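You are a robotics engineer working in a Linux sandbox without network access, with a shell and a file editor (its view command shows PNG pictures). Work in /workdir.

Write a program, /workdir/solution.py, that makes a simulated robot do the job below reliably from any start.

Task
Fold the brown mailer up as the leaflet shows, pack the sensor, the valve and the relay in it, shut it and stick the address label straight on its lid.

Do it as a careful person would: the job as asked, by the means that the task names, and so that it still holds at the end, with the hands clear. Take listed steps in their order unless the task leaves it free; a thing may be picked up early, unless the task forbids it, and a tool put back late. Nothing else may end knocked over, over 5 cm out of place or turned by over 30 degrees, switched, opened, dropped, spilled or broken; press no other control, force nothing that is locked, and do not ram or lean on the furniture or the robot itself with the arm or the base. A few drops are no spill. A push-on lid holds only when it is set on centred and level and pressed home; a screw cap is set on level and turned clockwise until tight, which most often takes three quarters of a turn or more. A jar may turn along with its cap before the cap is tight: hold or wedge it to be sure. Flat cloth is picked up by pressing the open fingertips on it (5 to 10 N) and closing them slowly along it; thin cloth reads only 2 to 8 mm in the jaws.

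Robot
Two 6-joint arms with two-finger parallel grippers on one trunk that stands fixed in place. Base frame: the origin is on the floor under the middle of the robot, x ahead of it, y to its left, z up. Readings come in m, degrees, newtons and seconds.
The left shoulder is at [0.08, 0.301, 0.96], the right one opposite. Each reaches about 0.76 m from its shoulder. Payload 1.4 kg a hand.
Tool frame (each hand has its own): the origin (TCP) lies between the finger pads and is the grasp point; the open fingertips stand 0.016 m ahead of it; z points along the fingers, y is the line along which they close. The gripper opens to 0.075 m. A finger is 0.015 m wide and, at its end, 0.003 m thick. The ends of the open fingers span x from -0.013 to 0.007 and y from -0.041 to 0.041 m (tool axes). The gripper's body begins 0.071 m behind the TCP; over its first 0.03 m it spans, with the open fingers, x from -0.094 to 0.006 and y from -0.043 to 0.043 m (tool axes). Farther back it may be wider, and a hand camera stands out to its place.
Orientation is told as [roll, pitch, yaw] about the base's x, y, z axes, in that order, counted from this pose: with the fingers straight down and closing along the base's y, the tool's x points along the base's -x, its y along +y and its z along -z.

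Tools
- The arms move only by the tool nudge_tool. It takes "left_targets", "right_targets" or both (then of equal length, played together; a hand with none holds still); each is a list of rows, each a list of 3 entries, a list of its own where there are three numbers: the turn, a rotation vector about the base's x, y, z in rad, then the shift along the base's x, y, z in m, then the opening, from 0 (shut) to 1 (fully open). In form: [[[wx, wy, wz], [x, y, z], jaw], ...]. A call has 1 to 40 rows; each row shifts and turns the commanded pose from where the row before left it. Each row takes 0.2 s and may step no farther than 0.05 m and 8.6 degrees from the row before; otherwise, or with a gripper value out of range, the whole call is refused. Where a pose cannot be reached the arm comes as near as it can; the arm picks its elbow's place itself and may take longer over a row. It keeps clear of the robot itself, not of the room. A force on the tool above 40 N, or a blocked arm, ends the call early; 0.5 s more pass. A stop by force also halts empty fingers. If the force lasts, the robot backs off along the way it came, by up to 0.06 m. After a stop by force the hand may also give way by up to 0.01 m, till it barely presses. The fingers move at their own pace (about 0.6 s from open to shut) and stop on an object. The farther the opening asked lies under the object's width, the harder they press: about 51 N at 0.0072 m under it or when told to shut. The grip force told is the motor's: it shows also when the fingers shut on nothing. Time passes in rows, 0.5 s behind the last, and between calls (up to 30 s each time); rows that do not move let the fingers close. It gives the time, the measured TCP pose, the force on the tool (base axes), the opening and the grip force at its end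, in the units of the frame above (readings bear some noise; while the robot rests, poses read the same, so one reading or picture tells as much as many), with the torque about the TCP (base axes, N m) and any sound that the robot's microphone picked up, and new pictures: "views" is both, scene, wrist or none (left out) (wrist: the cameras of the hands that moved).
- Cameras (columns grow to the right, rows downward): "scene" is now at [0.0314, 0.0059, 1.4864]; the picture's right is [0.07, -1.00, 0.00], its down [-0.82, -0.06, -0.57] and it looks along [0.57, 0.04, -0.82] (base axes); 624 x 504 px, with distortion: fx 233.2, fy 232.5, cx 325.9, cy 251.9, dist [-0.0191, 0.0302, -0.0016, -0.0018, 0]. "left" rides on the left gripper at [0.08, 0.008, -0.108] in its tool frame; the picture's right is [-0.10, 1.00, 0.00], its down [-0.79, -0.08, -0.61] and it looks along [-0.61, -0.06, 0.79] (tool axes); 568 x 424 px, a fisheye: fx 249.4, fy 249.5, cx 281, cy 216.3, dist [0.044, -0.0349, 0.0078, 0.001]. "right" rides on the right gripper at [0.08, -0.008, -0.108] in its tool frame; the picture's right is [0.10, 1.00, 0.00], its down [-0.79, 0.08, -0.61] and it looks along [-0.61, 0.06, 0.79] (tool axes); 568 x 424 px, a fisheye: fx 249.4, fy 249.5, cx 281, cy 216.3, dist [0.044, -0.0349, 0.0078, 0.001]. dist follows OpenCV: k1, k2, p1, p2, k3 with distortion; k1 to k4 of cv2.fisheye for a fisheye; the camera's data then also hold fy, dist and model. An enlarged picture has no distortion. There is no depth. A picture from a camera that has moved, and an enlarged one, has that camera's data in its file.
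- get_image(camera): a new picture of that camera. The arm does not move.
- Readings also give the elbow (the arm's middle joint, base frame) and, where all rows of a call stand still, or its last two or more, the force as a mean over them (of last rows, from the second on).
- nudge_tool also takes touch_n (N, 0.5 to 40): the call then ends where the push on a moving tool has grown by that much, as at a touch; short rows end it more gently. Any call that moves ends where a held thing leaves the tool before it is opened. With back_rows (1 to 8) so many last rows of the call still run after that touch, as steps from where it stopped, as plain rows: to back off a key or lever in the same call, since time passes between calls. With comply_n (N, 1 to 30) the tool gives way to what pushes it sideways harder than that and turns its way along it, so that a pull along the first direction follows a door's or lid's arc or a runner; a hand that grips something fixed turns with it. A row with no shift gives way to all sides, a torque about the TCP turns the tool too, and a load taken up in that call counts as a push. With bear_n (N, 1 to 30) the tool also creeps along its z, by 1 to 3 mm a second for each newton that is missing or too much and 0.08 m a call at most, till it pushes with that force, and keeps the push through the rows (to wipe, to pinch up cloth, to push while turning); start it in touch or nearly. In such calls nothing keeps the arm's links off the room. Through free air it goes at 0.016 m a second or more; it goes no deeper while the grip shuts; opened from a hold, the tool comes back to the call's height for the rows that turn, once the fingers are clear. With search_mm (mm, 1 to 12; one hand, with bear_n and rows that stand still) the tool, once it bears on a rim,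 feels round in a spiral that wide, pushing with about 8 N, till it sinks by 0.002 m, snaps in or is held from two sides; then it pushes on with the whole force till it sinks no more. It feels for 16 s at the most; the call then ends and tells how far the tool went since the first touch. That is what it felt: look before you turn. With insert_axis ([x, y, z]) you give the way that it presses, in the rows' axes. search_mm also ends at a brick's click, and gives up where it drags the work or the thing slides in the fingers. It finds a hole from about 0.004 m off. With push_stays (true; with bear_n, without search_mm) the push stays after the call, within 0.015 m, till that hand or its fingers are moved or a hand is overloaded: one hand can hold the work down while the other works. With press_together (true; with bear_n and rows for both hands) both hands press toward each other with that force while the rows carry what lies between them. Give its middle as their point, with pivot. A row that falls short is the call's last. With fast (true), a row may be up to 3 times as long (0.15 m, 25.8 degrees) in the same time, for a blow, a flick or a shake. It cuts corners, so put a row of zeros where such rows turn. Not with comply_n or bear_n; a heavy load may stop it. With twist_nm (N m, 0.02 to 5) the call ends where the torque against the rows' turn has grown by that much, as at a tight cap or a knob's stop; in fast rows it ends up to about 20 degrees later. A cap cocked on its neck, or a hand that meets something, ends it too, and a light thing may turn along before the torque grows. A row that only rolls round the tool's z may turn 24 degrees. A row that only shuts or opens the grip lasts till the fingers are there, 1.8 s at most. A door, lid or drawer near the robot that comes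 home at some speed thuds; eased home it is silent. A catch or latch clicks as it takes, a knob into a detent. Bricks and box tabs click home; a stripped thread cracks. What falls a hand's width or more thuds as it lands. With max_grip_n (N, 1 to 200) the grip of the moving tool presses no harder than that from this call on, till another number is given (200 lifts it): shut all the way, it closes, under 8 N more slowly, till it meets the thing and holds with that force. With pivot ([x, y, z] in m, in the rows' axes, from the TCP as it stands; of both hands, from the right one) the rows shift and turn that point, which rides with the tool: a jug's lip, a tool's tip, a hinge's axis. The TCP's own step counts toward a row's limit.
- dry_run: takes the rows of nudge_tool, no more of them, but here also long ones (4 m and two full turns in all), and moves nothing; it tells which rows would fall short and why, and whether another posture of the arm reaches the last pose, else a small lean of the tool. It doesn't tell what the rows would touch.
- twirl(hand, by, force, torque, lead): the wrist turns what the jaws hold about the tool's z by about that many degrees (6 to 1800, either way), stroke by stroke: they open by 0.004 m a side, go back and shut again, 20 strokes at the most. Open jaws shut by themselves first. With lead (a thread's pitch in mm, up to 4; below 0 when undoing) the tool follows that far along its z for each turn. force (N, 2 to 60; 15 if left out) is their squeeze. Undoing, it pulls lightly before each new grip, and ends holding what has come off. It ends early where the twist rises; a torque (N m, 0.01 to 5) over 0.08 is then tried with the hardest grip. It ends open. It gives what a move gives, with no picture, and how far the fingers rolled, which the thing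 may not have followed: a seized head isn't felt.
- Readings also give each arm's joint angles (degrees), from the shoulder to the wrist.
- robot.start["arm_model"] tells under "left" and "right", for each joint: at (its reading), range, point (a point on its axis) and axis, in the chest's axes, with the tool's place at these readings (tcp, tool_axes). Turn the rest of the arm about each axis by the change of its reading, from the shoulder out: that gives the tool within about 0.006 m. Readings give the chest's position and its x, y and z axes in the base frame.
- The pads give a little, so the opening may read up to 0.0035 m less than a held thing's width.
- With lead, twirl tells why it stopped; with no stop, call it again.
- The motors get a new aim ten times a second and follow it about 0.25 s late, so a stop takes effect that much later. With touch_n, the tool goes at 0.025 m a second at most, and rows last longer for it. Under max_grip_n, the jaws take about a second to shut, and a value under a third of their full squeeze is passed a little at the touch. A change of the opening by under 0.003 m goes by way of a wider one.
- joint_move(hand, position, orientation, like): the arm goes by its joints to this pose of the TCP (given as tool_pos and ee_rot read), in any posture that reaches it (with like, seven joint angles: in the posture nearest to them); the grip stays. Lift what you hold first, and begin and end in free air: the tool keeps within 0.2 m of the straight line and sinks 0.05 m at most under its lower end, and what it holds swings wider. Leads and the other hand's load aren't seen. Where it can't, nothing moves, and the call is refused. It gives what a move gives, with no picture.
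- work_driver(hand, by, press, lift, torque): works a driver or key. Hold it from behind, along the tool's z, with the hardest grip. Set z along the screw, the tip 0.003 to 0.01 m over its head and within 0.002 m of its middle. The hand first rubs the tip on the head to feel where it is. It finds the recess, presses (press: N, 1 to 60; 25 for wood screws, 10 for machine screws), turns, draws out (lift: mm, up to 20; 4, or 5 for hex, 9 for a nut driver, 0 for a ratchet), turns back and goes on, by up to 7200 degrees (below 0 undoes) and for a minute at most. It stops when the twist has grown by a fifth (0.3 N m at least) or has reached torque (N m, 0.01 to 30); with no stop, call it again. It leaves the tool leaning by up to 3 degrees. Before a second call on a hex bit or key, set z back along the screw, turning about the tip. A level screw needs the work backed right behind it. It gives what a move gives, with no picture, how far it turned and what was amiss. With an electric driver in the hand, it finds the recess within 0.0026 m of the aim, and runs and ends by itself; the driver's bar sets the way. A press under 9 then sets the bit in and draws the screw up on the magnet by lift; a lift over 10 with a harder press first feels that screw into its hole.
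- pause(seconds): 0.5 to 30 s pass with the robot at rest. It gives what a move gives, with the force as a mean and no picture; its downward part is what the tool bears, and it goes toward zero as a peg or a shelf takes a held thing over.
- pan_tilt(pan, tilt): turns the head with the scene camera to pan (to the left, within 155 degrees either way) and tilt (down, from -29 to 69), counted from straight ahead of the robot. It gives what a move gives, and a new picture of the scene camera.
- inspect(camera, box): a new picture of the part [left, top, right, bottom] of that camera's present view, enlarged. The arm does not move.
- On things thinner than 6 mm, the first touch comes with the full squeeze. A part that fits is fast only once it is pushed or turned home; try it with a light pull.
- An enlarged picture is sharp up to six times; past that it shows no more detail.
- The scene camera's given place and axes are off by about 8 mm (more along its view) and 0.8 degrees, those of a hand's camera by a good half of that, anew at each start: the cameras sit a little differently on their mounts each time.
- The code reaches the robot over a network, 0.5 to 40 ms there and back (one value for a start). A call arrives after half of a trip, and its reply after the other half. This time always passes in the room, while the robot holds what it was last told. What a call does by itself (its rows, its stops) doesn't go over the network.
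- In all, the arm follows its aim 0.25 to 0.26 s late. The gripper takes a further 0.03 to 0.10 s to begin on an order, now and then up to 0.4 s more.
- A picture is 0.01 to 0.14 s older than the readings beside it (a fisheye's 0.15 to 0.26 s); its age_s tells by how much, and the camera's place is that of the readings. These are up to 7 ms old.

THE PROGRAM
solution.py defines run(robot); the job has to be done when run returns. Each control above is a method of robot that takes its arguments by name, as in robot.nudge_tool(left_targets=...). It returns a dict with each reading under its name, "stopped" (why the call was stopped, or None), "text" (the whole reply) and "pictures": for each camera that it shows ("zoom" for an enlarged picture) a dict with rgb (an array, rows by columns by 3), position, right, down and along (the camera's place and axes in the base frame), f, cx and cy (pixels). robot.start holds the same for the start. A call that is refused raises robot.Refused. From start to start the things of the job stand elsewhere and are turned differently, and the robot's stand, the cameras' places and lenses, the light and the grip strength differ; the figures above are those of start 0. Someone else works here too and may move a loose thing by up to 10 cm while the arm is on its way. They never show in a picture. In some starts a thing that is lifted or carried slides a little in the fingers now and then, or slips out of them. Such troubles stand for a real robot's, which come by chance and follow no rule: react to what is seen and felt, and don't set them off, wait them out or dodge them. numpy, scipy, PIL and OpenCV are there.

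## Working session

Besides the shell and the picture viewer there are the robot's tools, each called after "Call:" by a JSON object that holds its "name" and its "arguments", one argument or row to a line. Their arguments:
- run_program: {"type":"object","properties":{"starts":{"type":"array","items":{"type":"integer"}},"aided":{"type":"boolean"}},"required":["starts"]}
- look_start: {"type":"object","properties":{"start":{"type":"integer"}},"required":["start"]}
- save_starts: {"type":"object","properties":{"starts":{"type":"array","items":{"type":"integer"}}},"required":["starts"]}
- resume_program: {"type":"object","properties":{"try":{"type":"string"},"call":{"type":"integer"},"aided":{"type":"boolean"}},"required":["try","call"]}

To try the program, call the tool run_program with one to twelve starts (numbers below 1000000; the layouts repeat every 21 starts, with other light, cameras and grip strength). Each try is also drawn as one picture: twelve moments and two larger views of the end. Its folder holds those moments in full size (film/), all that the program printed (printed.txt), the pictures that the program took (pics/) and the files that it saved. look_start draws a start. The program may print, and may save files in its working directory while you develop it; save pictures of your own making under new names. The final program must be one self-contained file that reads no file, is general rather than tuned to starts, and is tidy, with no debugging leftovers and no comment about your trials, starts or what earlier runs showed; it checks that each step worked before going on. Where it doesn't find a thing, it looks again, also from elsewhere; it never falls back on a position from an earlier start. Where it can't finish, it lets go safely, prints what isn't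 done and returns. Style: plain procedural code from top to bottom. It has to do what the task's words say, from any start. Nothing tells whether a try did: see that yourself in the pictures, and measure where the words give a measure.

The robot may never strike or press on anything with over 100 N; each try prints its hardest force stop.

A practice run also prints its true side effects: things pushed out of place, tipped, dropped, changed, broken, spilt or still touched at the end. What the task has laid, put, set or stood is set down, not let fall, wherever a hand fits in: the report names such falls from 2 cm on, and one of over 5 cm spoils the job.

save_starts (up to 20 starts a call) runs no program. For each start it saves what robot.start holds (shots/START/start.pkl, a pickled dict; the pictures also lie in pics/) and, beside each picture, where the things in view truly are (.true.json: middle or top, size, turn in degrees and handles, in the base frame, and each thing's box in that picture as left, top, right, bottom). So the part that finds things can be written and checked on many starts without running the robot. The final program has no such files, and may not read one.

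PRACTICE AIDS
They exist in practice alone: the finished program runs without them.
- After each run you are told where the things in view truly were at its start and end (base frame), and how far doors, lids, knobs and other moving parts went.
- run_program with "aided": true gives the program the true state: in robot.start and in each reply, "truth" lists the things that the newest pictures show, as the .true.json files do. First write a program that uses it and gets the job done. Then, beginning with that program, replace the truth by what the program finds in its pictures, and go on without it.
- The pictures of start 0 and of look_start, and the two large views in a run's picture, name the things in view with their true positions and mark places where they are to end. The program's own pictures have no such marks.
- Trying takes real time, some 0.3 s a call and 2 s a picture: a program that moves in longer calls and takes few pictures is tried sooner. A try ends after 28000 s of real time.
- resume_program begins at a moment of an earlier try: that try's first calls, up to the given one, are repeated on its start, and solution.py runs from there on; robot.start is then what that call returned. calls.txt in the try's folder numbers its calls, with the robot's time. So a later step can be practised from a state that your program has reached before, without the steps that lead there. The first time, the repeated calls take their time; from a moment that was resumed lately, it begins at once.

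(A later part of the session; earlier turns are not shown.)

```bash
cd /workdir && cat src/d_move.py src/e_find.py
```

```text
# ---------------------------------------------------------------- moving the arms

LOW = np.array([-148, -88, 15, -88, 2, -118.0])
HIGH = np.array([173, 118, 175, 88, 178, 118.0])
STIFFNESS = np.radians([80, 80, 80, 10, 10, 10]) * 1000  # N mm a degree
FRICTION = np.array([0.35, 1.15, 0.9, 0.85, 0.65, 0.62])  # degrees by which a joint trails its command
TIP = np.array([0, 0, 16.0])
OPEN = 75.0


class Failed(Exception):
    """A step did not work."""


def call(name, **arguments):
    reply = getattr(S['robot'], name)(**arguments)
    if 'left_tool_pos' in reply:
        S['reply'] = reply
    return reply


def begin(robot):
    S.update(robot=robot, reply=robot.start, box=np.eye(4), folds={}, scene=np.eye(4))
    for h in SIDE:
        T = read_pose(h, robot.start)
        S[h] = dict(command=T, q=joints_for(h, T), lead=np.zeros(6), offsets=np.zeros(6), local=np.zeros(6),
                    trim=np.zeros(6), jaw=OPEN, way=way(T), mount=MOUNT[h])


def read_joints(h):
    return joints_for(h, read_pose(h, S['reply']))


def tool_pose(h):
    """Where the hand truly is."""
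    return twist_at(forward(h, read_joints(h) + S[h]['offsets']), S[h]['local'])


def twist_at(T, v):
    """A tool pose shifted by v[:3] and turned by v[3:] about its tip, in base axes."""
    return shift(v[:3]) @ turn(v[3:], np.linalg.norm(v[3:]), at(T, TIP)) @ T


def gap(h):
    return 1000 * S['reply'][h + '_finger_gap']


def way(pose, point=TIP, force=(0, 0, 0), jaw=None, free=False):
    """A pose to pass, with the force that the tool's point is to push with; a free one is reached joint by joint."""
    return dict(pose=pose, point=np.array(point, float), force=np.array(force, float), jaw=jaw, free=free)


def aim(place, fingers, closing, point=TIP, force=(0, 0, 0), frame=None, **more):
    """The way that puts a point of the tool at a place; everything is given in the mailer's axes or another frame."""
    frame = S['box'] if frame is None else frame
    z = unit(fingers)
    y = unit(closing - z * (z @ closing))
    T = np.eye(4)
    T[:3, :3] = np.column_stack([np.cross(y, z), y, z])
    return way(frame @ shift(place) @ T @ shift(-np.array(point)), point, frame[:3, :3] @ force, **more)


def shifted(w, by=(0, 0, 0), force=None, frame=None, **more):
    """The same way, moved along the mailer's axes or with another force."""
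    R = (S['box'] if frame is None else frame)[:3, :3]
    return {**w, 'pose': shift(R @ by) @ w['pose'], 'force': w['force'] if force is None else R @ force,
            'jaw': None, 'free': False, **more}


def margin(h, pose):
    """By how many degrees the joints stay inside their ranges."""
    q = joints_for(h, pose) - S[h]['offsets']
    return min((q - LOW).min(), (HIGH - q).min(), q[2] - 20)


def between(h, a, b, step):
    """The ways of single rows from a to b."""
    start, end = at(a['pose'], b['point']), at(b['pose'], b['point'])
    spin = rotvec(b['pose'] @ inv(a['pose']))
    qa, qb = joints_for(h, a['pose']), joints_for(h, b['pose'])
    angle = np.linalg.norm(qb - qa) if b['free'] else np.linalg.norm(spin)
    n = int(max(np.linalg.norm(end - start) / step, angle / min(7.5, 0.6 * step),
                np.linalg.norm(b['force'] - a['force']) / 2.5)) + 1
    ways = []
    for t in np.arange(1, n + 1) / n:
        pose = (forward(h, qa + t * (qb - qa)) if b['free'] else
                shift(t * (end - start)) @ turn(spin, t * np.linalg.norm(spin), start) @ a['pose'])
        ways.append({**b, 'pose': pose, 'force': a['force'] + t * (b['force'] - a['force'])})
    return ways


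def command_for(h, w):
    """The command that brings the soft, rubbing joints to a way."""
    arm = S[h]
    q = joints_for(h, twist_at(w['pose'], arm['trim'] - arm['local'])) - arm['offsets']
    arm['lead'] = np.clip(arm['lead'] + 8 * (q - arm['q']), -FRICTION, FRICTION)
    arm['q'], arm['way'] = q, w
    points, axes, T = chain(h, q)
    load = np.cross(axes, at(T, w['point']) - points) @ w['force'] / STIFFNESS
    return forward(h, np.clip(q + arm['lead'] + load, LOW + 0.5, HIGH - 0.5))


def move(step=30, rest=0, options=None, **ways):
    """Takes one or both hands along their ways, by about step mm a row; two hands keep in time way by way."""
    rows = {h: [] for h in ways}
    for i in range(max(map(len, ways.values()))):
        paths = {h: between(h, S[h]['way'], w[i], step) if i < len(w) else [S[h]['way']] for h, w in ways.items()}
        n = max(map(len, paths.values()))
        for k in range(n):
            steps = {}
            for h, path in paths.items():
                w = path[-(-(k + 1) * len(path) // n) - 1]
                before, S[h]['command'] = S[h]['command'], command_for(h, w)
                S[h]['jaw'] = S[h]['jaw'] if w['jaw'] is None else w['jaw']
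                steps[h] = np.radians(rotvec(S[h]['command'] @ inv(before))), (S[h]['command'] - before)[:3, 3] / 1000
            parts = int(max(max(np.linalg.norm(r) / 0.149, np.linalg.norm(t) / 0.049) for r, t in steps.values())) + 1
            for h, (r, t) in steps.items():
                rows[h] += [[list(r / parts), list(t / parts), S[h]['jaw'] / OPEN]] * parts
    for h in rows:
        rows[h] += [[[0, 0, 0], [0, 0, 0], S[h]['jaw'] / OPEN]] * rest
    heard = ''
    for i in range(0, len(next(iter(rows.values()))), 40):
        reply = call('nudge_tool', **{h + '_targets': r[i:i + 40] for h, r in rows.items()}, **(options or {}))
        heard += reply['text']
        if reply['stopped'] or 'out of reach' in reply['text']:
            raise Failed('a move ended short: %s' % (reply['stopped'] or reply['text'].split('out of reach')[1][:160]))
    return heard


def miss(h):
    """How far the tool's point is from its way, in the mailer's axes."""
    w = S[h]['way']
    return S['box'][:3, :3].T @ (at(tool_pose(h), w['point']) - at(w['pose'], w['point']))


def where(h, point=None):
    """The place of a point of the tool in the mailer's axes."""
    return at(inv(S['box']) @ tool_pose(h), S[h]['way']['point'] if point is None else point)


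def settle(h, axes=(1, 1, 1), close=0.8, tries=3):
    """Corrects the command till the hand is on its way along the given axes of the mailer."""
    for _ in range(tries):
        off = S['box'][:3, :3] @ (miss(h) * axes)
        tilt = rotvec(tool_pose(h) @ inv(S[h]['way']['pose']))
        if np.linalg.norm(off) < close:
            return
        S[h]['trim'] = np.clip(S[h]['trim'] - 0.7 * np.r_[off, tilt], -25, 25)
        move(**{h: [S[h]['way']]})


def travel(**ways):
    """Takes hands through free air."""
    for h in ways:
        S[h]['trim'] = np.zeros(6)
    move(step=45, **{h: [{**w, 'free': True} for w in path] for h, path in ways.items()})


def parked(h):
    return way(shift(270, 400 * SIDE[h], 960) @ DOWN, jaw=OPEN)


# ---------------------------------------------------------------- finding the mailer, and where the hands truly are

MOUNT = {'left': twist(np.array([79.8, 7.9, -107.3, -28.43, -31.37, 91.77])),
         'right': twist(np.array([79.8, -7.9, -107.3, -30.55, -27.72, 81.10]))}
FINGER_EDGE = np.array([(6.5, 44.5, -8), (6, 40, 16), (6, 37.5, 16), (-6, 37.5, 16), (-27, 38, -8)])


def picture(camera):
    call('pause', seconds=0.5)
    return prepare(dict(call('get_image', camera=camera)['pictures'][camera]))


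def scene_camera(pic):
    return camera_pose(pic) @ S['scene']


def hand_camera(h):
    return tool_pose(h) @ S[h]['mount']


def enlarged(place, half):
    """An enlarged picture of what the scene camera sees round a place."""
    view = S['view']
    p = at(inv(scene_camera(view)), place)
    u, v = project(view, p)
    size = view['f'] * half / p[2]
    height, width = view['rgb'].shape[:2]
    box = np.clip([u - size, v - 0.8 * size, u + size, v + 0.8 * size], 0, [width - 1, height - 1] * 2)
    return prepare(dict(call('inspect', camera='scene', box=[int(b) for b in box])['pictures']['zoom']))


def from_above(pic, camera, image, height=0, scale=3):
    """An image of a camera laid on the table's plane; rows run along x and columns along y, scale mm each."""
    x, y = np.mgrid[100:900:scale, -700:700:scale].astype(float)
    return sample(image, project(pic, at(inv(camera), np.stack([x, y, np.full_like(x, TABLE + height)], -1))))


def find_blank(pic):
    """The pose of the flat blank, by trying its shape at every turn."""
    brown = from_above(pic, scene_camera(pic), pic['brown'], scale=5)
    brown = np.pad(2 * brown - 1, 70, constant_values=-1)
    best = (-1e9, None)
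    for yaw in range(0, 360, 4):
        shape = np.zeros((141, 141), np.float32)
        for _, _, _, outline in PANELS.values():
            corners = np.array(outline) @ turn(Z, yaw)[:2, :2].T / 5 + 70
            cv2.fillPoly(shape, [np.round(corners[:, ::-1]).astype(np.int32)], 1)
        _, score, _, (j, i) = cv2.minMaxLoc(cv2.matchTemplate(brown, shape, cv2.TM_CCORR))
        if score / shape.sum() > best[0]:
            best = (score / shape.sum(), flat_pose(100 + 5 * i, -700 + 5 * j, yaw))
    return best[1] if best[0] > 0.3 else None


def fit_mount(h, pic):
    """The hand camera's place on the hand, from the open fingertips in front of the card."""
    rgb = pic['rgb'].astype(np.float32)
    red = rgb[..., 0] - 0.8 * rgb[..., 2]
    t = np.r_[np.arange(0.1, 0.95, 0.07), 1.3, 1.5, 1.7, np.arange(3.1, 3.95, 0.07)]
    edge = np.column_stack([np.interp(t, range(5), c) for c in FINGER_EDGE.T])
    ahead = np.column_stack([np.interp(t + 0.01, range(5), c) for c in FINGER_EDGE.T])
    edge, ahead = (np.vstack([e, e * [1, -1, 1]]) for e in (edge, ahead))
    v = np.zeros(3)

    def pixels(v, points=edge):
        return project(pic, at(inv(shift(v) @ MOUNT[h]), points))

    for reach in (14, 10, 5, 3, 3):
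        px = pixels(v)
        normal = unit(pixels(v, ahead) - px)[:, ::-1] * [-1, 1] * np.sign(edge[:, 1:2])
        steps = np.arange(-reach, reach + 0.1, 0.25)
        line = px[:, None] + steps[:, None] * normal[:, None]
        rise = (sample(red, line + normal[:, None]) - sample(red, line - normal[:, None])).clip(0)
        rise *= (rise > 0.6 * rise.max(1, keepdims=True)) & (abs(steps - steps[rise.argmax(1), None]) < 2)
        good = rise.max(1) > 0.4 * np.percentile(rise.max(1), 80)
        found = px + normal * ((rise @ steps) / (rise.sum(1) + 1e-9))[:, None]
        fit = least_squares(lambda v: np.r_[np.sum((pixels(v) - found) * normal, 1)[good], v / 10], v,
                            loss='cauchy', f_scale=reach / 5)
        v = fit.x
    return shift(v) @ MOUNT[h] if (abs(fit.fun) < 1).sum() > 0.7 * len(edge) else None


def sight(pic, camera, box):
    """The flat blank's pose in a camera, from a guess that may be some degrees off."""
    pivot = shift(0, 0, -200 if 'dist' in pic else 0)

    def explain(v):
        return [inv(camera @ pivot @ twist(v) @ inv(pivot)) @ box], {}

    v, _, share = fit_outline([pic], explain, [15] * 3 + [4] * 3, (40, 40, 30, 20, 12, 7, 4, 3, 3))
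    return explain(v)[0][0] if share > 0.5 else None


def find_mailer():
    """Finds the flat blank with the scene camera, and by it that camera's true height and tilt."""
    for pan, tilt in ((0, 58), (15, 50), (-15, 64)):
        S['view'] = prepare(dict(call('pan_tilt', pan=pan, tilt=tilt)['pictures']['scene']))
        box = find_blank(S['view'])
        if box is None:
            continue
        pic = enlarged(at(box, [0, 70, 0]), 330)
        T = sight(pic, scene_camera(pic), box)
        if T is not None:
            S['box'] = box
            return pic, T
    raise Failed('the flat mailer is not to be seen')


def calibrate(scene_pic, scene_sight):
    """Finds the offsets of all joints and the cameras' true places from views of the flat blank."""
    views = []
    centre = at(S['box'], [0, 30, 0])
    for h, s in SIDE.items():
        mounts = []
        for yaw, lean, height in ((20, (0, 0), 70), (80, (0, -0.3), 90), (-35, (0.3, -0.2), 100), (45, (0.1, 0), 60)):
            frame = flat_pose(min(centre[0], 440), centre[1] + 20 * s, -s * yaw)
            travel(**{h: [aim([-40, 0, height], [lean[0], s * lean[1], -1], Y, frame=frame, jaw=OPEN)]})
            pic = picture(h)
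            mounts.append(fit_mount(h, pic))
            T = sight(pic, hand_camera(h), S['box'])
            if T is not None:
                views.append((h, read_joints(h), T))
        travel(**{h: [parked(h)]})
        mounts = [m for m in mounts if m is not None]
        if not mounts or sum(v[0] == h for v in views) < 2:
            raise Failed('the %s camera does not show the blank and the fingers' % h)
        S[h]['mount'] = shift(np.median([m[:3, 3] for m in mounts], 0) - MOUNT[h][:3, 3]) @ MOUNT[h]

    def misses(v):
        box = S['box'] @ flat_pose(*v[:3], 0)
        scene = inv(camera_pose(scene_pic)) @ box @ inv(scene_sight)
        out = [scene[:3, 3] / 6, rotvec(scene) / 0.5, v[3:] / 2]
        for h, q, T in views:
            seen = box @ inv(S[h]['mount'] @ T)
            told = forward(h, q + (v[3:9] if h == 'left' else v[9:]))
            out += [(seen - told)[:3, 3] / 1.5, rotvec(seen @ inv(told)) / [0.4, 0.4, 0.8], (seen - forward(h, q))[:3, 3] / 10]
        return np.concatenate(out)

    fit = least_squares(misses, np.zeros(15), loss='soft_l1')
    v = fit.x
    S['box'] = S['box'] @ flat_pose(*v[:3], 0)
    S['scene'] = inv(camera_pose(scene_pic)) @ S['box'] @ inv(scene_sight)
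    for h, offsets in (('left', v[3:9]), ('right', v[9:])):
        S[h]['offsets'] = offsets
        S[h]['way'] = way(forward(h, S[h]['q'] + offsets))
    debug('calibration', v[3:9], v[9:], [S[h]['mount'][:3, 3] - MOUNT[h][:3, 3] for h in SIDE], round(np.sqrt(np.mean(fit.fun ** 2)), 2), len(views))


def look(h=None, moved=3, unsure=None, half=260):
    """Updates the mailer's pose and unsure folds from the scene camera, or these and the hand's pose from its camera."""
    unsure = unsure or {}
    pic = picture(h) if h else enlarged(at(S['box'], [0, 40, 40]), half)
    if h:
        S[h]['local'] = np.zeros(6)
    camera = tool_pose(h) if h else scene_camera(pic)

    def state(v):
        folds = {**S['folds'], **{name: S['folds'].get(name, 0) + a for name, a in zip(unsure, v[9:])}}
        return S['box'] @ flat_pose(*v[:3], 0), folds

    def explain(v):
        box, folds = state(v)
        return [inv(twist_at(camera, v[3:9]) @ S[h]['mount'] if h else camera @ twist(v[3:9])) @ box], folds

    own = [1.5, 1.5, 2, 0.6, 0.6, 1] if h else [0.3] * 3 + [0.03] * 3
    reaches = (20, 12, 7, 4, 3, 3) if moved < 8 else (45, 35, 25, 15, 10, 6, 4, 3, 3)
    v, _, share = fit_outline([pic], explain, [moved, moved, moved / 3] + own + list(unsure.values()), reaches)
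    debug('look', h, v, round(share, 2), overlay=(pic, explain(v)[0][0], state(v)[1]))
    if share > 0.3:
        S['box'], S['folds'] = state(v)
        if h:
            S[h]['local'] = v[3:9]
    if h:
        S[h]['way'] = {**S[h]['way'], 'pose': twist_at(forward(h, S[h]['q'] + S[h]['offsets']), S[h]['local'] - S[h]['trim'])}
    return share > 0.3
```

```bash
cd /workdir && cat src/c_see.py dev/dbg.py dev/mk.sh dev/e12.py
```

```text
# ---------------------------------------------------------------- pictures

def camera_pose(pic):
    T = shift(1000 * np.array(pic['position']))
    u, _, v = np.linalg.svd(np.column_stack([pic['right'], pic['down'], pic['along']]))
    T[:3, :3] = u @ v
    return T


def project(pic, p):
    """Pixels of points given in the camera's axes."""
    x, y, z = np.moveaxis(p, -1, 0)
    k = pic.get('dist')
    if 'fish' in str(pic.get('model')):
        r = np.hypot(x, y) + 1e-9
        t = np.minimum(np.arctan2(r, z), 1.6)
        g = t * (1 + k[0] * t ** 2 + k[1] * t ** 4 + k[2] * t ** 6 + k[3] * t ** 8) / r
        x, y = x * g, y * g
    else:
        x, y = x / np.maximum(z, 1), y / np.maximum(z, 1)
        if k is not None:
            r = np.minimum(x * x + y * y, 4)
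            g = 1 + k[0] * r + k[1] * r * r
            x, y = x * g + 2 * k[2] * x * y + k[3] * (r + 2 * x * x), y * g + k[2] * (r + 2 * y * y) + 2 * k[3] * x * y
    return np.stack([pic['cx'] + pic['f'] * x, pic['cy'] + pic.get('fy', pic['f']) * y], -1)


def sample(image, px):
    return cv2.remap(image, px.astype(np.float32), None, cv2.INTER_LINEAR, borderValue=0)


def prepare(pic):
    """Adds to a picture how brown each pixel is, how much like the table, and where it shows anything."""
    rgb = pic['rgb'].astype(np.float32)
    red, green, blue = np.moveaxis(cv2.GaussianBlur(rgb, (0, 0), 0.8) + 4, -1, 0)
    warm, mid = np.log(red / blue), np.log(green / blue)
    valid = np.ones(warm.shape, np.uint8)
    if 'fish' in str(pic.get('model')):
        valid[:] = 0
        cv2.circle(valid, (int(pic['cx']), int(pic['cy'])), 268, 1, -1)
    grey = (valid > 0) & (blue > 50) & (warm < 0.1) & (warm > -0.45)
    if grey.any():
        warm, mid = warm - np.median(warm[grey]), mid - np.median(mid[grey])
    pic['brown'] = ((warm > 0.3) & (warm < 1.15) & (mid > 0.42 * warm) & (mid < 0.8 * warm)).astype(np.float32)
    ratio = np.median((blue / red)[pic['brown'] > 0]) if pic['brown'].any() else 0.55
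    pic['pale'] = rgb[..., 2] - 0.8 * ratio * rgb[..., 0]
    pic['red'] = cv2.GaussianBlur(rgb[..., 0] - 0.4 * rgb[..., 2], (0, 0), 1)
    pic['warm'], pic['valid'] = warm, cv2.erode(valid, np.ones((5, 5), np.uint8), borderValue=0)
    return pic


def mailer_mask(pic, T, poses, scale=1):
    """The pixels that the mailer covers, with T leading from its axes to the camera's."""
    mask = np.zeros(np.multiply(pic['valid'].shape, scale), np.uint8)
    for name, (points, _) in RIMS.items():
        px = np.clip(project(pic, at(T @ poses[name], np.concatenate([points, points.mean(0)[None]]))), -3000, 3000)
        for face in ((px + 0.5) * scale - 0.5) * 8:
            cv2.fillPoly(mask, [face.astype(np.int32)], 1, shift=3)
    return mask


def match_outline(pic, T, folds, reach):
    """Pairs points of the mailer's outline with the nearest border between card and background in the picture."""
    poses = panel_poses(folds)
    mask = mailer_mask(pic, T, poses, 2).astype(np.float32)
    names, points, px, normal = [], [], [], []
    for name, (rim, way) in RIMS.items():
        p = project(pic, at(T @ poses[name], rim))
        n = unit(project(pic, at(T @ poses[name], rim + way)) - p)[..., ::-1] * [1, -1]
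        plus, minus = (sample(mask, (p + k * n) * 2 + 0.5) for k in (2.5, -2.5))
        n = n * np.sign(minus - plus)[..., None]
        outer = (np.sum((p - p[::-1]) * n, -1) > 0) & (abs(minus - plus) > 0.9)
        outer &= sample(mask, (p + 7 * n) * 2 + 0.5) < 0.1
        names += [name] * outer.sum()
        points.append(rim[outer]), px.append(p[outer]), normal.append(n[outer])
    names, points, px, normal = np.array(names), np.vstack(points), np.vstack(px), np.vstack(normal)
    if len(px) == 0:
        return names, points, px, normal, 0
    steps = np.arange(-reach - 6, reach + 6.1, 0.5)
    line = px[:, None] + steps[:, None] * normal[:, None]
    pale, brown, valid = (sample(pic[k].astype(np.float32), line) for k in ('pale', 'brown', 'valid'))
    i = np.arange(12, len(steps) - 12)
    rise = (pale[:, i + 2] - pale[:, i - 2]) / (pale[:, i + 5] + 10).clip(10)
    good = (brown[:, i - 12] > 0.5) & (brown[:, i + 7] < 0.5) & (brown[:, i + 12] < 0.5) & (valid[:, i + 5] * valid[:, i - 12] > 0.9)
    rise = np.where(good & (rise > 0.1), pale[:, i + 2] - pale[:, i - 2], 0)
    best = np.argmax(rise / (1 + (steps[i] / reach) ** 2), 1)
    rows = np.arange(len(px))
    found = (rise[rows, best] > 0) & (best > 0) & (best < len(i) - 1)
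    near = i[best][:, None] + np.arange(-3, 4)
    slope = (pale[rows[:, None], near + 1] - pale[rows[:, None], near - 1]).clip(1e-3) ** 2
    offset = (steps[near] * slope).sum(1) / slope.sum(1)
    seen = int(((valid[:, len(steps) // 2] > 0.9) & (brown[:, len(steps) // 2 - 12] > 0.5)).sum())
    return names[found], points[found], (px + offset[:, None] * normal)[found], normal[found], seen


def match_lines(pic, T, folds, reach):
    """Pairs points of the creases, cuts and slots in view with the nearest dark lines in the picture."""
    poses = panel_poses(folds)
    lines = [line for line in LINES if all(abs(folds.get(name, 0)) < 8 for name in line[1])]
    if not lines:
        return np.array([], str), np.zeros((0, 3)), np.zeros((0, 2)), np.zeros((0, 2)), 0
    names = np.array([panel for panel, _, p in lines for _ in p])
    points = np.vstack([p for _, _, p in lines])
    here, along, across = (np.vstack([at(poses[panel], p + unit(p[1] - p[0]) @ R) for panel, _, p in lines])
                           for R in (np.zeros((3, 3)), np.eye(3), turn(Z, 90)[:3, :3]))
    px, along, across = (project(pic, at(T, p)) for p in (here, along, across))
    along = unit(along - px)
    normal = along[:, ::-1] * [1, -1]
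    scale = abs(np.sum((across - px) * normal, 1))
    steps = np.arange(-reach - 1, reach + 1.1, 0.5)
    line = px[:, None] + steps[:, None] * normal[:, None]
    flank = (np.maximum(3, 5 * scale)[:, None] * normal)[:, None]
    middle, one, other = (sum(sample(pic['red'], line + k * flank + j * along[:, None]) for j in (-2, 0, 2)) for k in (0, 1, -1))
    clear = np.min([sample(pic['brown'] * pic['valid'], line + k * flank) for k in (1.3, -1.3)], 0) > 0.9
    depth = np.where(clear, 1 - middle / np.minimum(one, other).clip(10), 0)
    best = np.argmax(depth / (1 + (steps / reach) ** 2), 1)
    deepest = depth[np.arange(len(px)), best]
    weight = (depth - 0.5 * deepest[:, None]).clip(0) * (abs(steps - steps[best, None]) < 2 + 3 * scale[:, None])
    offset = weight @ steps / (weight.sum(1) + 1e-9)
    seen = clear[:, len(steps) // 2] & (scale > 0.5) & ~hidden(here, inv(T)[:3, 3], poses)
    found = seen & (deepest > 0.05) & (best > 0) & (best < len(steps) - 1)
    return names[found], points[found], (px + offset[:, None] * normal)[found], normal[found], int(seen.sum())


def match(pic, T, folds, reach):
    edges, lines = match_outline(pic, T, folds, reach), match_lines(pic, T, folds, min(reach, 10))
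    if reach > 12:
        return edges
    return (*[np.concatenate(pair) for pair in zip(edges[:4], lines[:4])], edges[4] + lines[4])


def outline_misses(pic, T, folds, pairs):
    names, points, px, normal, _ = pairs
    poses = panel_poses(folds)
    moved = np.empty_like(points)
    for name in set(names):
        moved[names == name] = at(poses[name], points[names == name])
    return np.sum((project(pic, at(T, moved)) - px) * normal, 1)


def fit_outline(pics, explain, spread, reaches=(30, 20, 12, 7, 4, 3)):
    """Finds the numbers v, each about as large as its spread, for which explain(v) lays the mailer on the pictures.

    explain gives the mailer's pose in each camera, and its folds. Returned are v, the information that the
    pictures hold on it, and the share of the outline in view that fits.
    """
    spread = np.asarray(spread, float)
    v = np.zeros(len(spread))

    def misses(v):
        poses, folds = explain(v)
        return np.concatenate([outline_misses(p, T, folds, m) for p, T, m in zip(pics, poses, matches)])

    for reach in reaches:
        poses, folds = explain(v)
        matches = [match(p, T, folds, reach) for p, T in zip(pics, poses)]
        miss = misses(v)
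        J = np.column_stack([(misses(v + 0.05 * e) - miss) / 0.05 for e in np.eye(len(v))])
        step = np.zeros(len(v))
        for width in reach * np.array([1, 0.6, 0.4, 0.3, 0.25, 0.25]):
            weight = 1 / (1 + ((miss + J @ step) / width) ** 2) ** 2 / (4 * width) ** 2
            information = J.T @ (J * weight[:, None])
            step = -np.linalg.solve(information + np.diag(spread ** -2), J.T @ (weight * miss) + v / spread ** 2)
        v = v + step
    return v, information, (abs(misses(v)) < 1.3).sum() / max(sum(m[4] for m in matches), 100)


def overlay(pic,T,folds,up=1):
    im=cv2.resize(pic['rgb'],None,fx=up,fy=up,interpolation=cv2.INTER_CUBIC); im=np.clip(im*(225/np.percentile(im,95)),0,255).astype('u1').copy(); poses=panel_poses(folds)
    for name,(rim,_) in RIMS.items():
        p=project(pic,at(T@poses[name],rim.mean(0))); cv2.polylines(im,[(np.clip((p+.5)*up-.5,-3000,3000)*8).astype('i4')],True,(255,0,255),1,cv2.LINE_AA,3)
    for p in match(pic,T,folds,3)[2]: cv2.circle(im,tuple(((p+.5)*up).astype(int)),1,(0,255,0),-1)
    return im
def sheet(I,cols=3,w=None,out='/workdir/scratch/m.png'):
    w=w or I[0].shape[1]; h=int(w*I[0].shape[0]/I[0].shape[1]); I=[cv2.resize(i,(w,h),interpolation=cv2.INTER_AREA) for i in I]; I+=[I[0]*0]*(-len(I)%cols)
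    cv2.imwrite(out,np.vstack([np.hstack(I[i:i+cols]) for i in range(0,len(I),cols)])[...,::-1])
import pickle,zlib,base64,traceback,time
np.set_printoptions(precision=1,suppress=True,linewidth=200)
D=dict(n=0,k=0,truth={})
_call=call
def call(name,**kw):
    r=_call(name,**kw); D['n']+=1
    if not D.get('sur') and not D.get('replay'):
        with open('log.pkl','ab') as f: pickle.dump((name,{**r,'pictures':{k:{**p,'rgb':cv2.imencode('.png',p['rgb'])[1]} for k,p in (r.get('pictures') or {}).items()}}),f)
    if r.get('truth'): D['truth']={t['name'].replace('brown mailer ',''):t for t in r['truth']}; D['tn']=D['n']
    ex=[l for l in r.get('text','').split('\n') if l and name=='nudge_tool' and not l.startswith(('left_','right_','time','chest','head','left joint','right joint'))]
    if ex: print('  !',D['n'],ex)
    return r
_ov=overlay
def debug(*a,overlay=None):
    print('[%d]'%D['n'],*a,end='')
    if overlay and 'rgb' in overlay[0]:
        cv2.imwrite('o%03d.jpg'%D['n'],_ov(*overlay)[...,::-1])
        pickle.dump(({k:v for k,v in overlay[0].items() if k not in('brown','pale','warm','valid','red')},*overlay[1:]),open('o%03d.pkl'%D['n'],'wb'))
    print(' '+truths() if D.get('tn')==D['n'] else '')
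def truths():
    T=D['truth']; o=' '.join('%s=%.0f'%(k.replace('left ','L').replace('right ','R').replace(' wall','').replace(' ',''),v['now']) for k,v in T.items() if abs(v.get('now',0))>0.7)
    if 'brown mailer' in T: t=T['brown mailer']; o+=' box%s y%.0f t%d'%(at(inv(S['box']),np.array(t['centre'])*1000).round(0),wrap(t['yaw']-heading(S['box'])),t['tilt'])
    return '| '+o
def rep(h,tag=''):
    print('[%d]'%D['n'],tag,h[0],'at',where(h),'miss',miss(h),'rot',S['box'][:3,:3].T@rotvec(tool_pose(h)@inv(S[h]['way']['pose'])),'F',S['box'][:3,:3].T@S['reply'][h+'_contact_force'],'gap %.1f grip %.0f'%(gap(h),S['reply'][h+'_gripper_force']))
def peek(tag='',cam='scene',c=(0,0,30),half=170):
    if D.get('sur'): call('inspect')
    elif cam=='scene': p=enlarged(at(S['box'],c),half)
    else: p=picture(cam)
    debug(tag)
    if not D.get('sur') and not D.get('replay'): cv2.imwrite('o%03d.jpg'%D['n'],np.clip(p['rgb'][...,::-1]*(225/np.percentile(p['rgb'],95)),0,255).astype("u1"))
def checkpoint(name):
    st={k:v for k,v in S.items() if k not in('robot','reply','view')}; st['view']={k:(v if k!='rgb' else np.zeros(v.shape,'u1')) for k,v in S['view'].items() if k not in('brown','pale','warm','valid','red')}
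    st['reply']={k:v for k,v in S['reply'].items() if k not in('pictures','truth')}
    open('ck_%s.txt'%name,'w').write(base64.b64encode(zlib.compress(pickle.dumps(st))).decode()); print('CHECKPOINT',name,'call',D['n'],'t',S['reply']['time'])
    open('ck_%s.n'%name,'w').write(str(D['n']))
def restore(robot):
    S.update(pickle.loads(zlib.decompress(base64.b64decode(STATE)))); S['robot']=robot; D['n']=STATE_N
#!/bin/bash
# mk.sh prog.py [run folder, checkpoint]
cd /workdir; cat src/[a-y]_*.py dev/dbg.py $1 > solution.py
if [ -n "$2" ]; then echo "STATE='$(cat runs/$2/ck_$3.txt)'; STATE_N=$(cat runs/$2/ck_$3.n)" >> solution.py; echo call $(cat runs/$2/ck_$3.n); else echo "STATE=None" >> solution.py; fi
python3 -m py_compile solution.py
SUR=dict(pose=(0.411,0.009,-79),k=0.0012)
def flip(h,edge,inward,sign,top,press,jaws,rest=0):
    n=np.array(inward,float); A=np.array([0,sign*37.5,16]); a=np.array([*edge,CARD])+n*(73-65*(1-cos(rest)))
    def rolled(r,z=0,force=(0,0,0),**k): return aim(a+[0,0,z],-n*sin(r)-Z*cos(r),sign*(n*cos(r)-Z*sin(r)),A,force,**k)
    travel(**{h:[rolled(-3,60,jaw=OPEN),rolled(-3,25)]})
    look(h); move(step=5,**{h:[rolled(-3,9+rest)]}); settle(h); rep(h,'hover')
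    mid={**rolled(-3,0,-press*Z),'point':np.array([0,sign*24,16.])}
    move(step=4,rest=1,**{h:[rolled(-3),mid,{**mid,'jaw':jaws[0]}]}); rep(h,'squeeze')
    A=np.array([0,sign*32,16]); a=a-n*4.5
    move(step=12,**{h:[rolled(r,0,-press*Z,jaw=j) for r,j in zip((3,15,top),jaws[1:])]}); rep(h,top); peek(cam=h)
    move(**{h:[rolled(top,0,-5*Z,jaw=OPEN),rolled(top,0),shifted(rolled(top),15*Z),shifted(rolled(top),80*(n*sin(top)+Z*cos(top)))]})
def survey():
    rng=np.random.default_rng(0); log=[]; h='left'; T0=S[h]['command']
    while len(log)<120:
        R=twist(np.r_[0,0,0,rng.normal(size=2)*20+[-8,-15],0])@turn(Z,rng.uniform(-150,60))@DOWN; p=np.array([340,rng.uniform(-80,220),rng.uniform(750,900)])
        P=[shift(p-[6*i,0,0])@R for i in range(39)]
        if min(margin(h,P[i]) for i in (0,20,38))<2: continue
        rows=[[list(np.radians(rotvec(P[0]@inv(T0)))),list((P[0]-T0)[:3,3]/1000),0.]]+[[[0,0,0],[-0.006,0,0],0.]]*38
        log.append((P,S['robot'].dry_run(left_targets=rows)['text'])); D['n']+=1
    pickle.dump(log,open('body.pkl','wb'))
def run(robot):
    if STATE: restore(robot)
    else: begin(robot); travel(**{h:[parked(h)] for h in SIDE}); calibrate(*find_mailer()); checkpoint('cal')
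    if not D.get('sur'): survey()
    for press,jaws in ((16,(66,62,62,58)),(16,(66,62,58,54)),(19,(64,60,56,52)),(16,(66,62,62,58))):
        flip('left',(-30,-124),Y,1,33,press,jaws,S['folds'].get('front',0))
        travel(left=[parked('left')]); look(moved=20,unsure={'front':10})
        if S['folds']['front']>9: break
    else: return
    checkpoint('flip')
    hold=aim([50,38,3],[-sin(40),-0.15,-cos(40)],-Y)
    def arc(a,r=50,F=0,radial=0,**k):
        u=np.array([0,-cos(a),sin(a)]); n=np.array([0,sin(a),cos(a)])
        return aim(np.array([-35,-59,1.5])+r*u-4*n,[0.4,sin(22),-cos(22)],Y,force=F*n-radial*u,**k)
    e=arc(0); low=shifted(arc(0,75),[0,0,5])
    travel(left=[shifted(low,[0,0,70],jaw=0),shifted(low,[0,0,15])],right=[shifted(hold,[30,0,100],jaw=0),shifted(hold,[0,0,15])])
    move(step=6,left=[low],right=[hold,shifted(hold,force=[0,-2,-11])]); settle('left'); rep('left'); rep('right')
    def z(t): peek(t,c=(0,-40,20),half=150)
    move(step=5,left=[shifted(low,[0,17,0],[0,1.5,0]),arc(20,56,1.5,2)]+[arc(a,52,2,1) for a in range(30,61,10)]); rep('left',60); z(60)
    move(step=8,left=[arc(a,52,3) for a in range(70,91,10)]); rep('left',90); z(90); rep('right')
    move(step=12,left=[arc(a) for a in range(80,24,-10)]); z('free')
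    call('pause',seconds=20); z('20s')
    move(step=10,left=[arc(a,52,3) for a in range(30,91,10)]); rep('left',90); z(90)
    call('pause',seconds=20); z('held 20s')
    move(step=12,left=[arc(a) for a in range(80,24,-10)]); z('free')
    move(step=10,left=[arc(a,52,3) for a in range(30,121,10)]); rep('left',120); z(120)
    for top in (150,180):
        move(step=8,left=[arc(a,52,4 if top<170 else 8) for a in range(top-25,top+1,5)]); rep('left',top); z(top)
        move(step=10,left=[arc(a,52) for a in range(top-10,59,-10)]); z('free')
        if top<170: move(step=10,left=[arc(a,52,2) for a in range(70,141,10)])
    call('pause',seconds=30); z('30s')
    move(left=[shifted(S['left']['way'],[0,0,80])],right=[hold,shifted(hold,[30,0,100])]); travel(**{h:[parked(h)] for h in SIDE})
    S['folds']['front']=80; look(moved=20,unsure={'front':20,'front earL':20,'front earR':20}); checkpoint('front')
```

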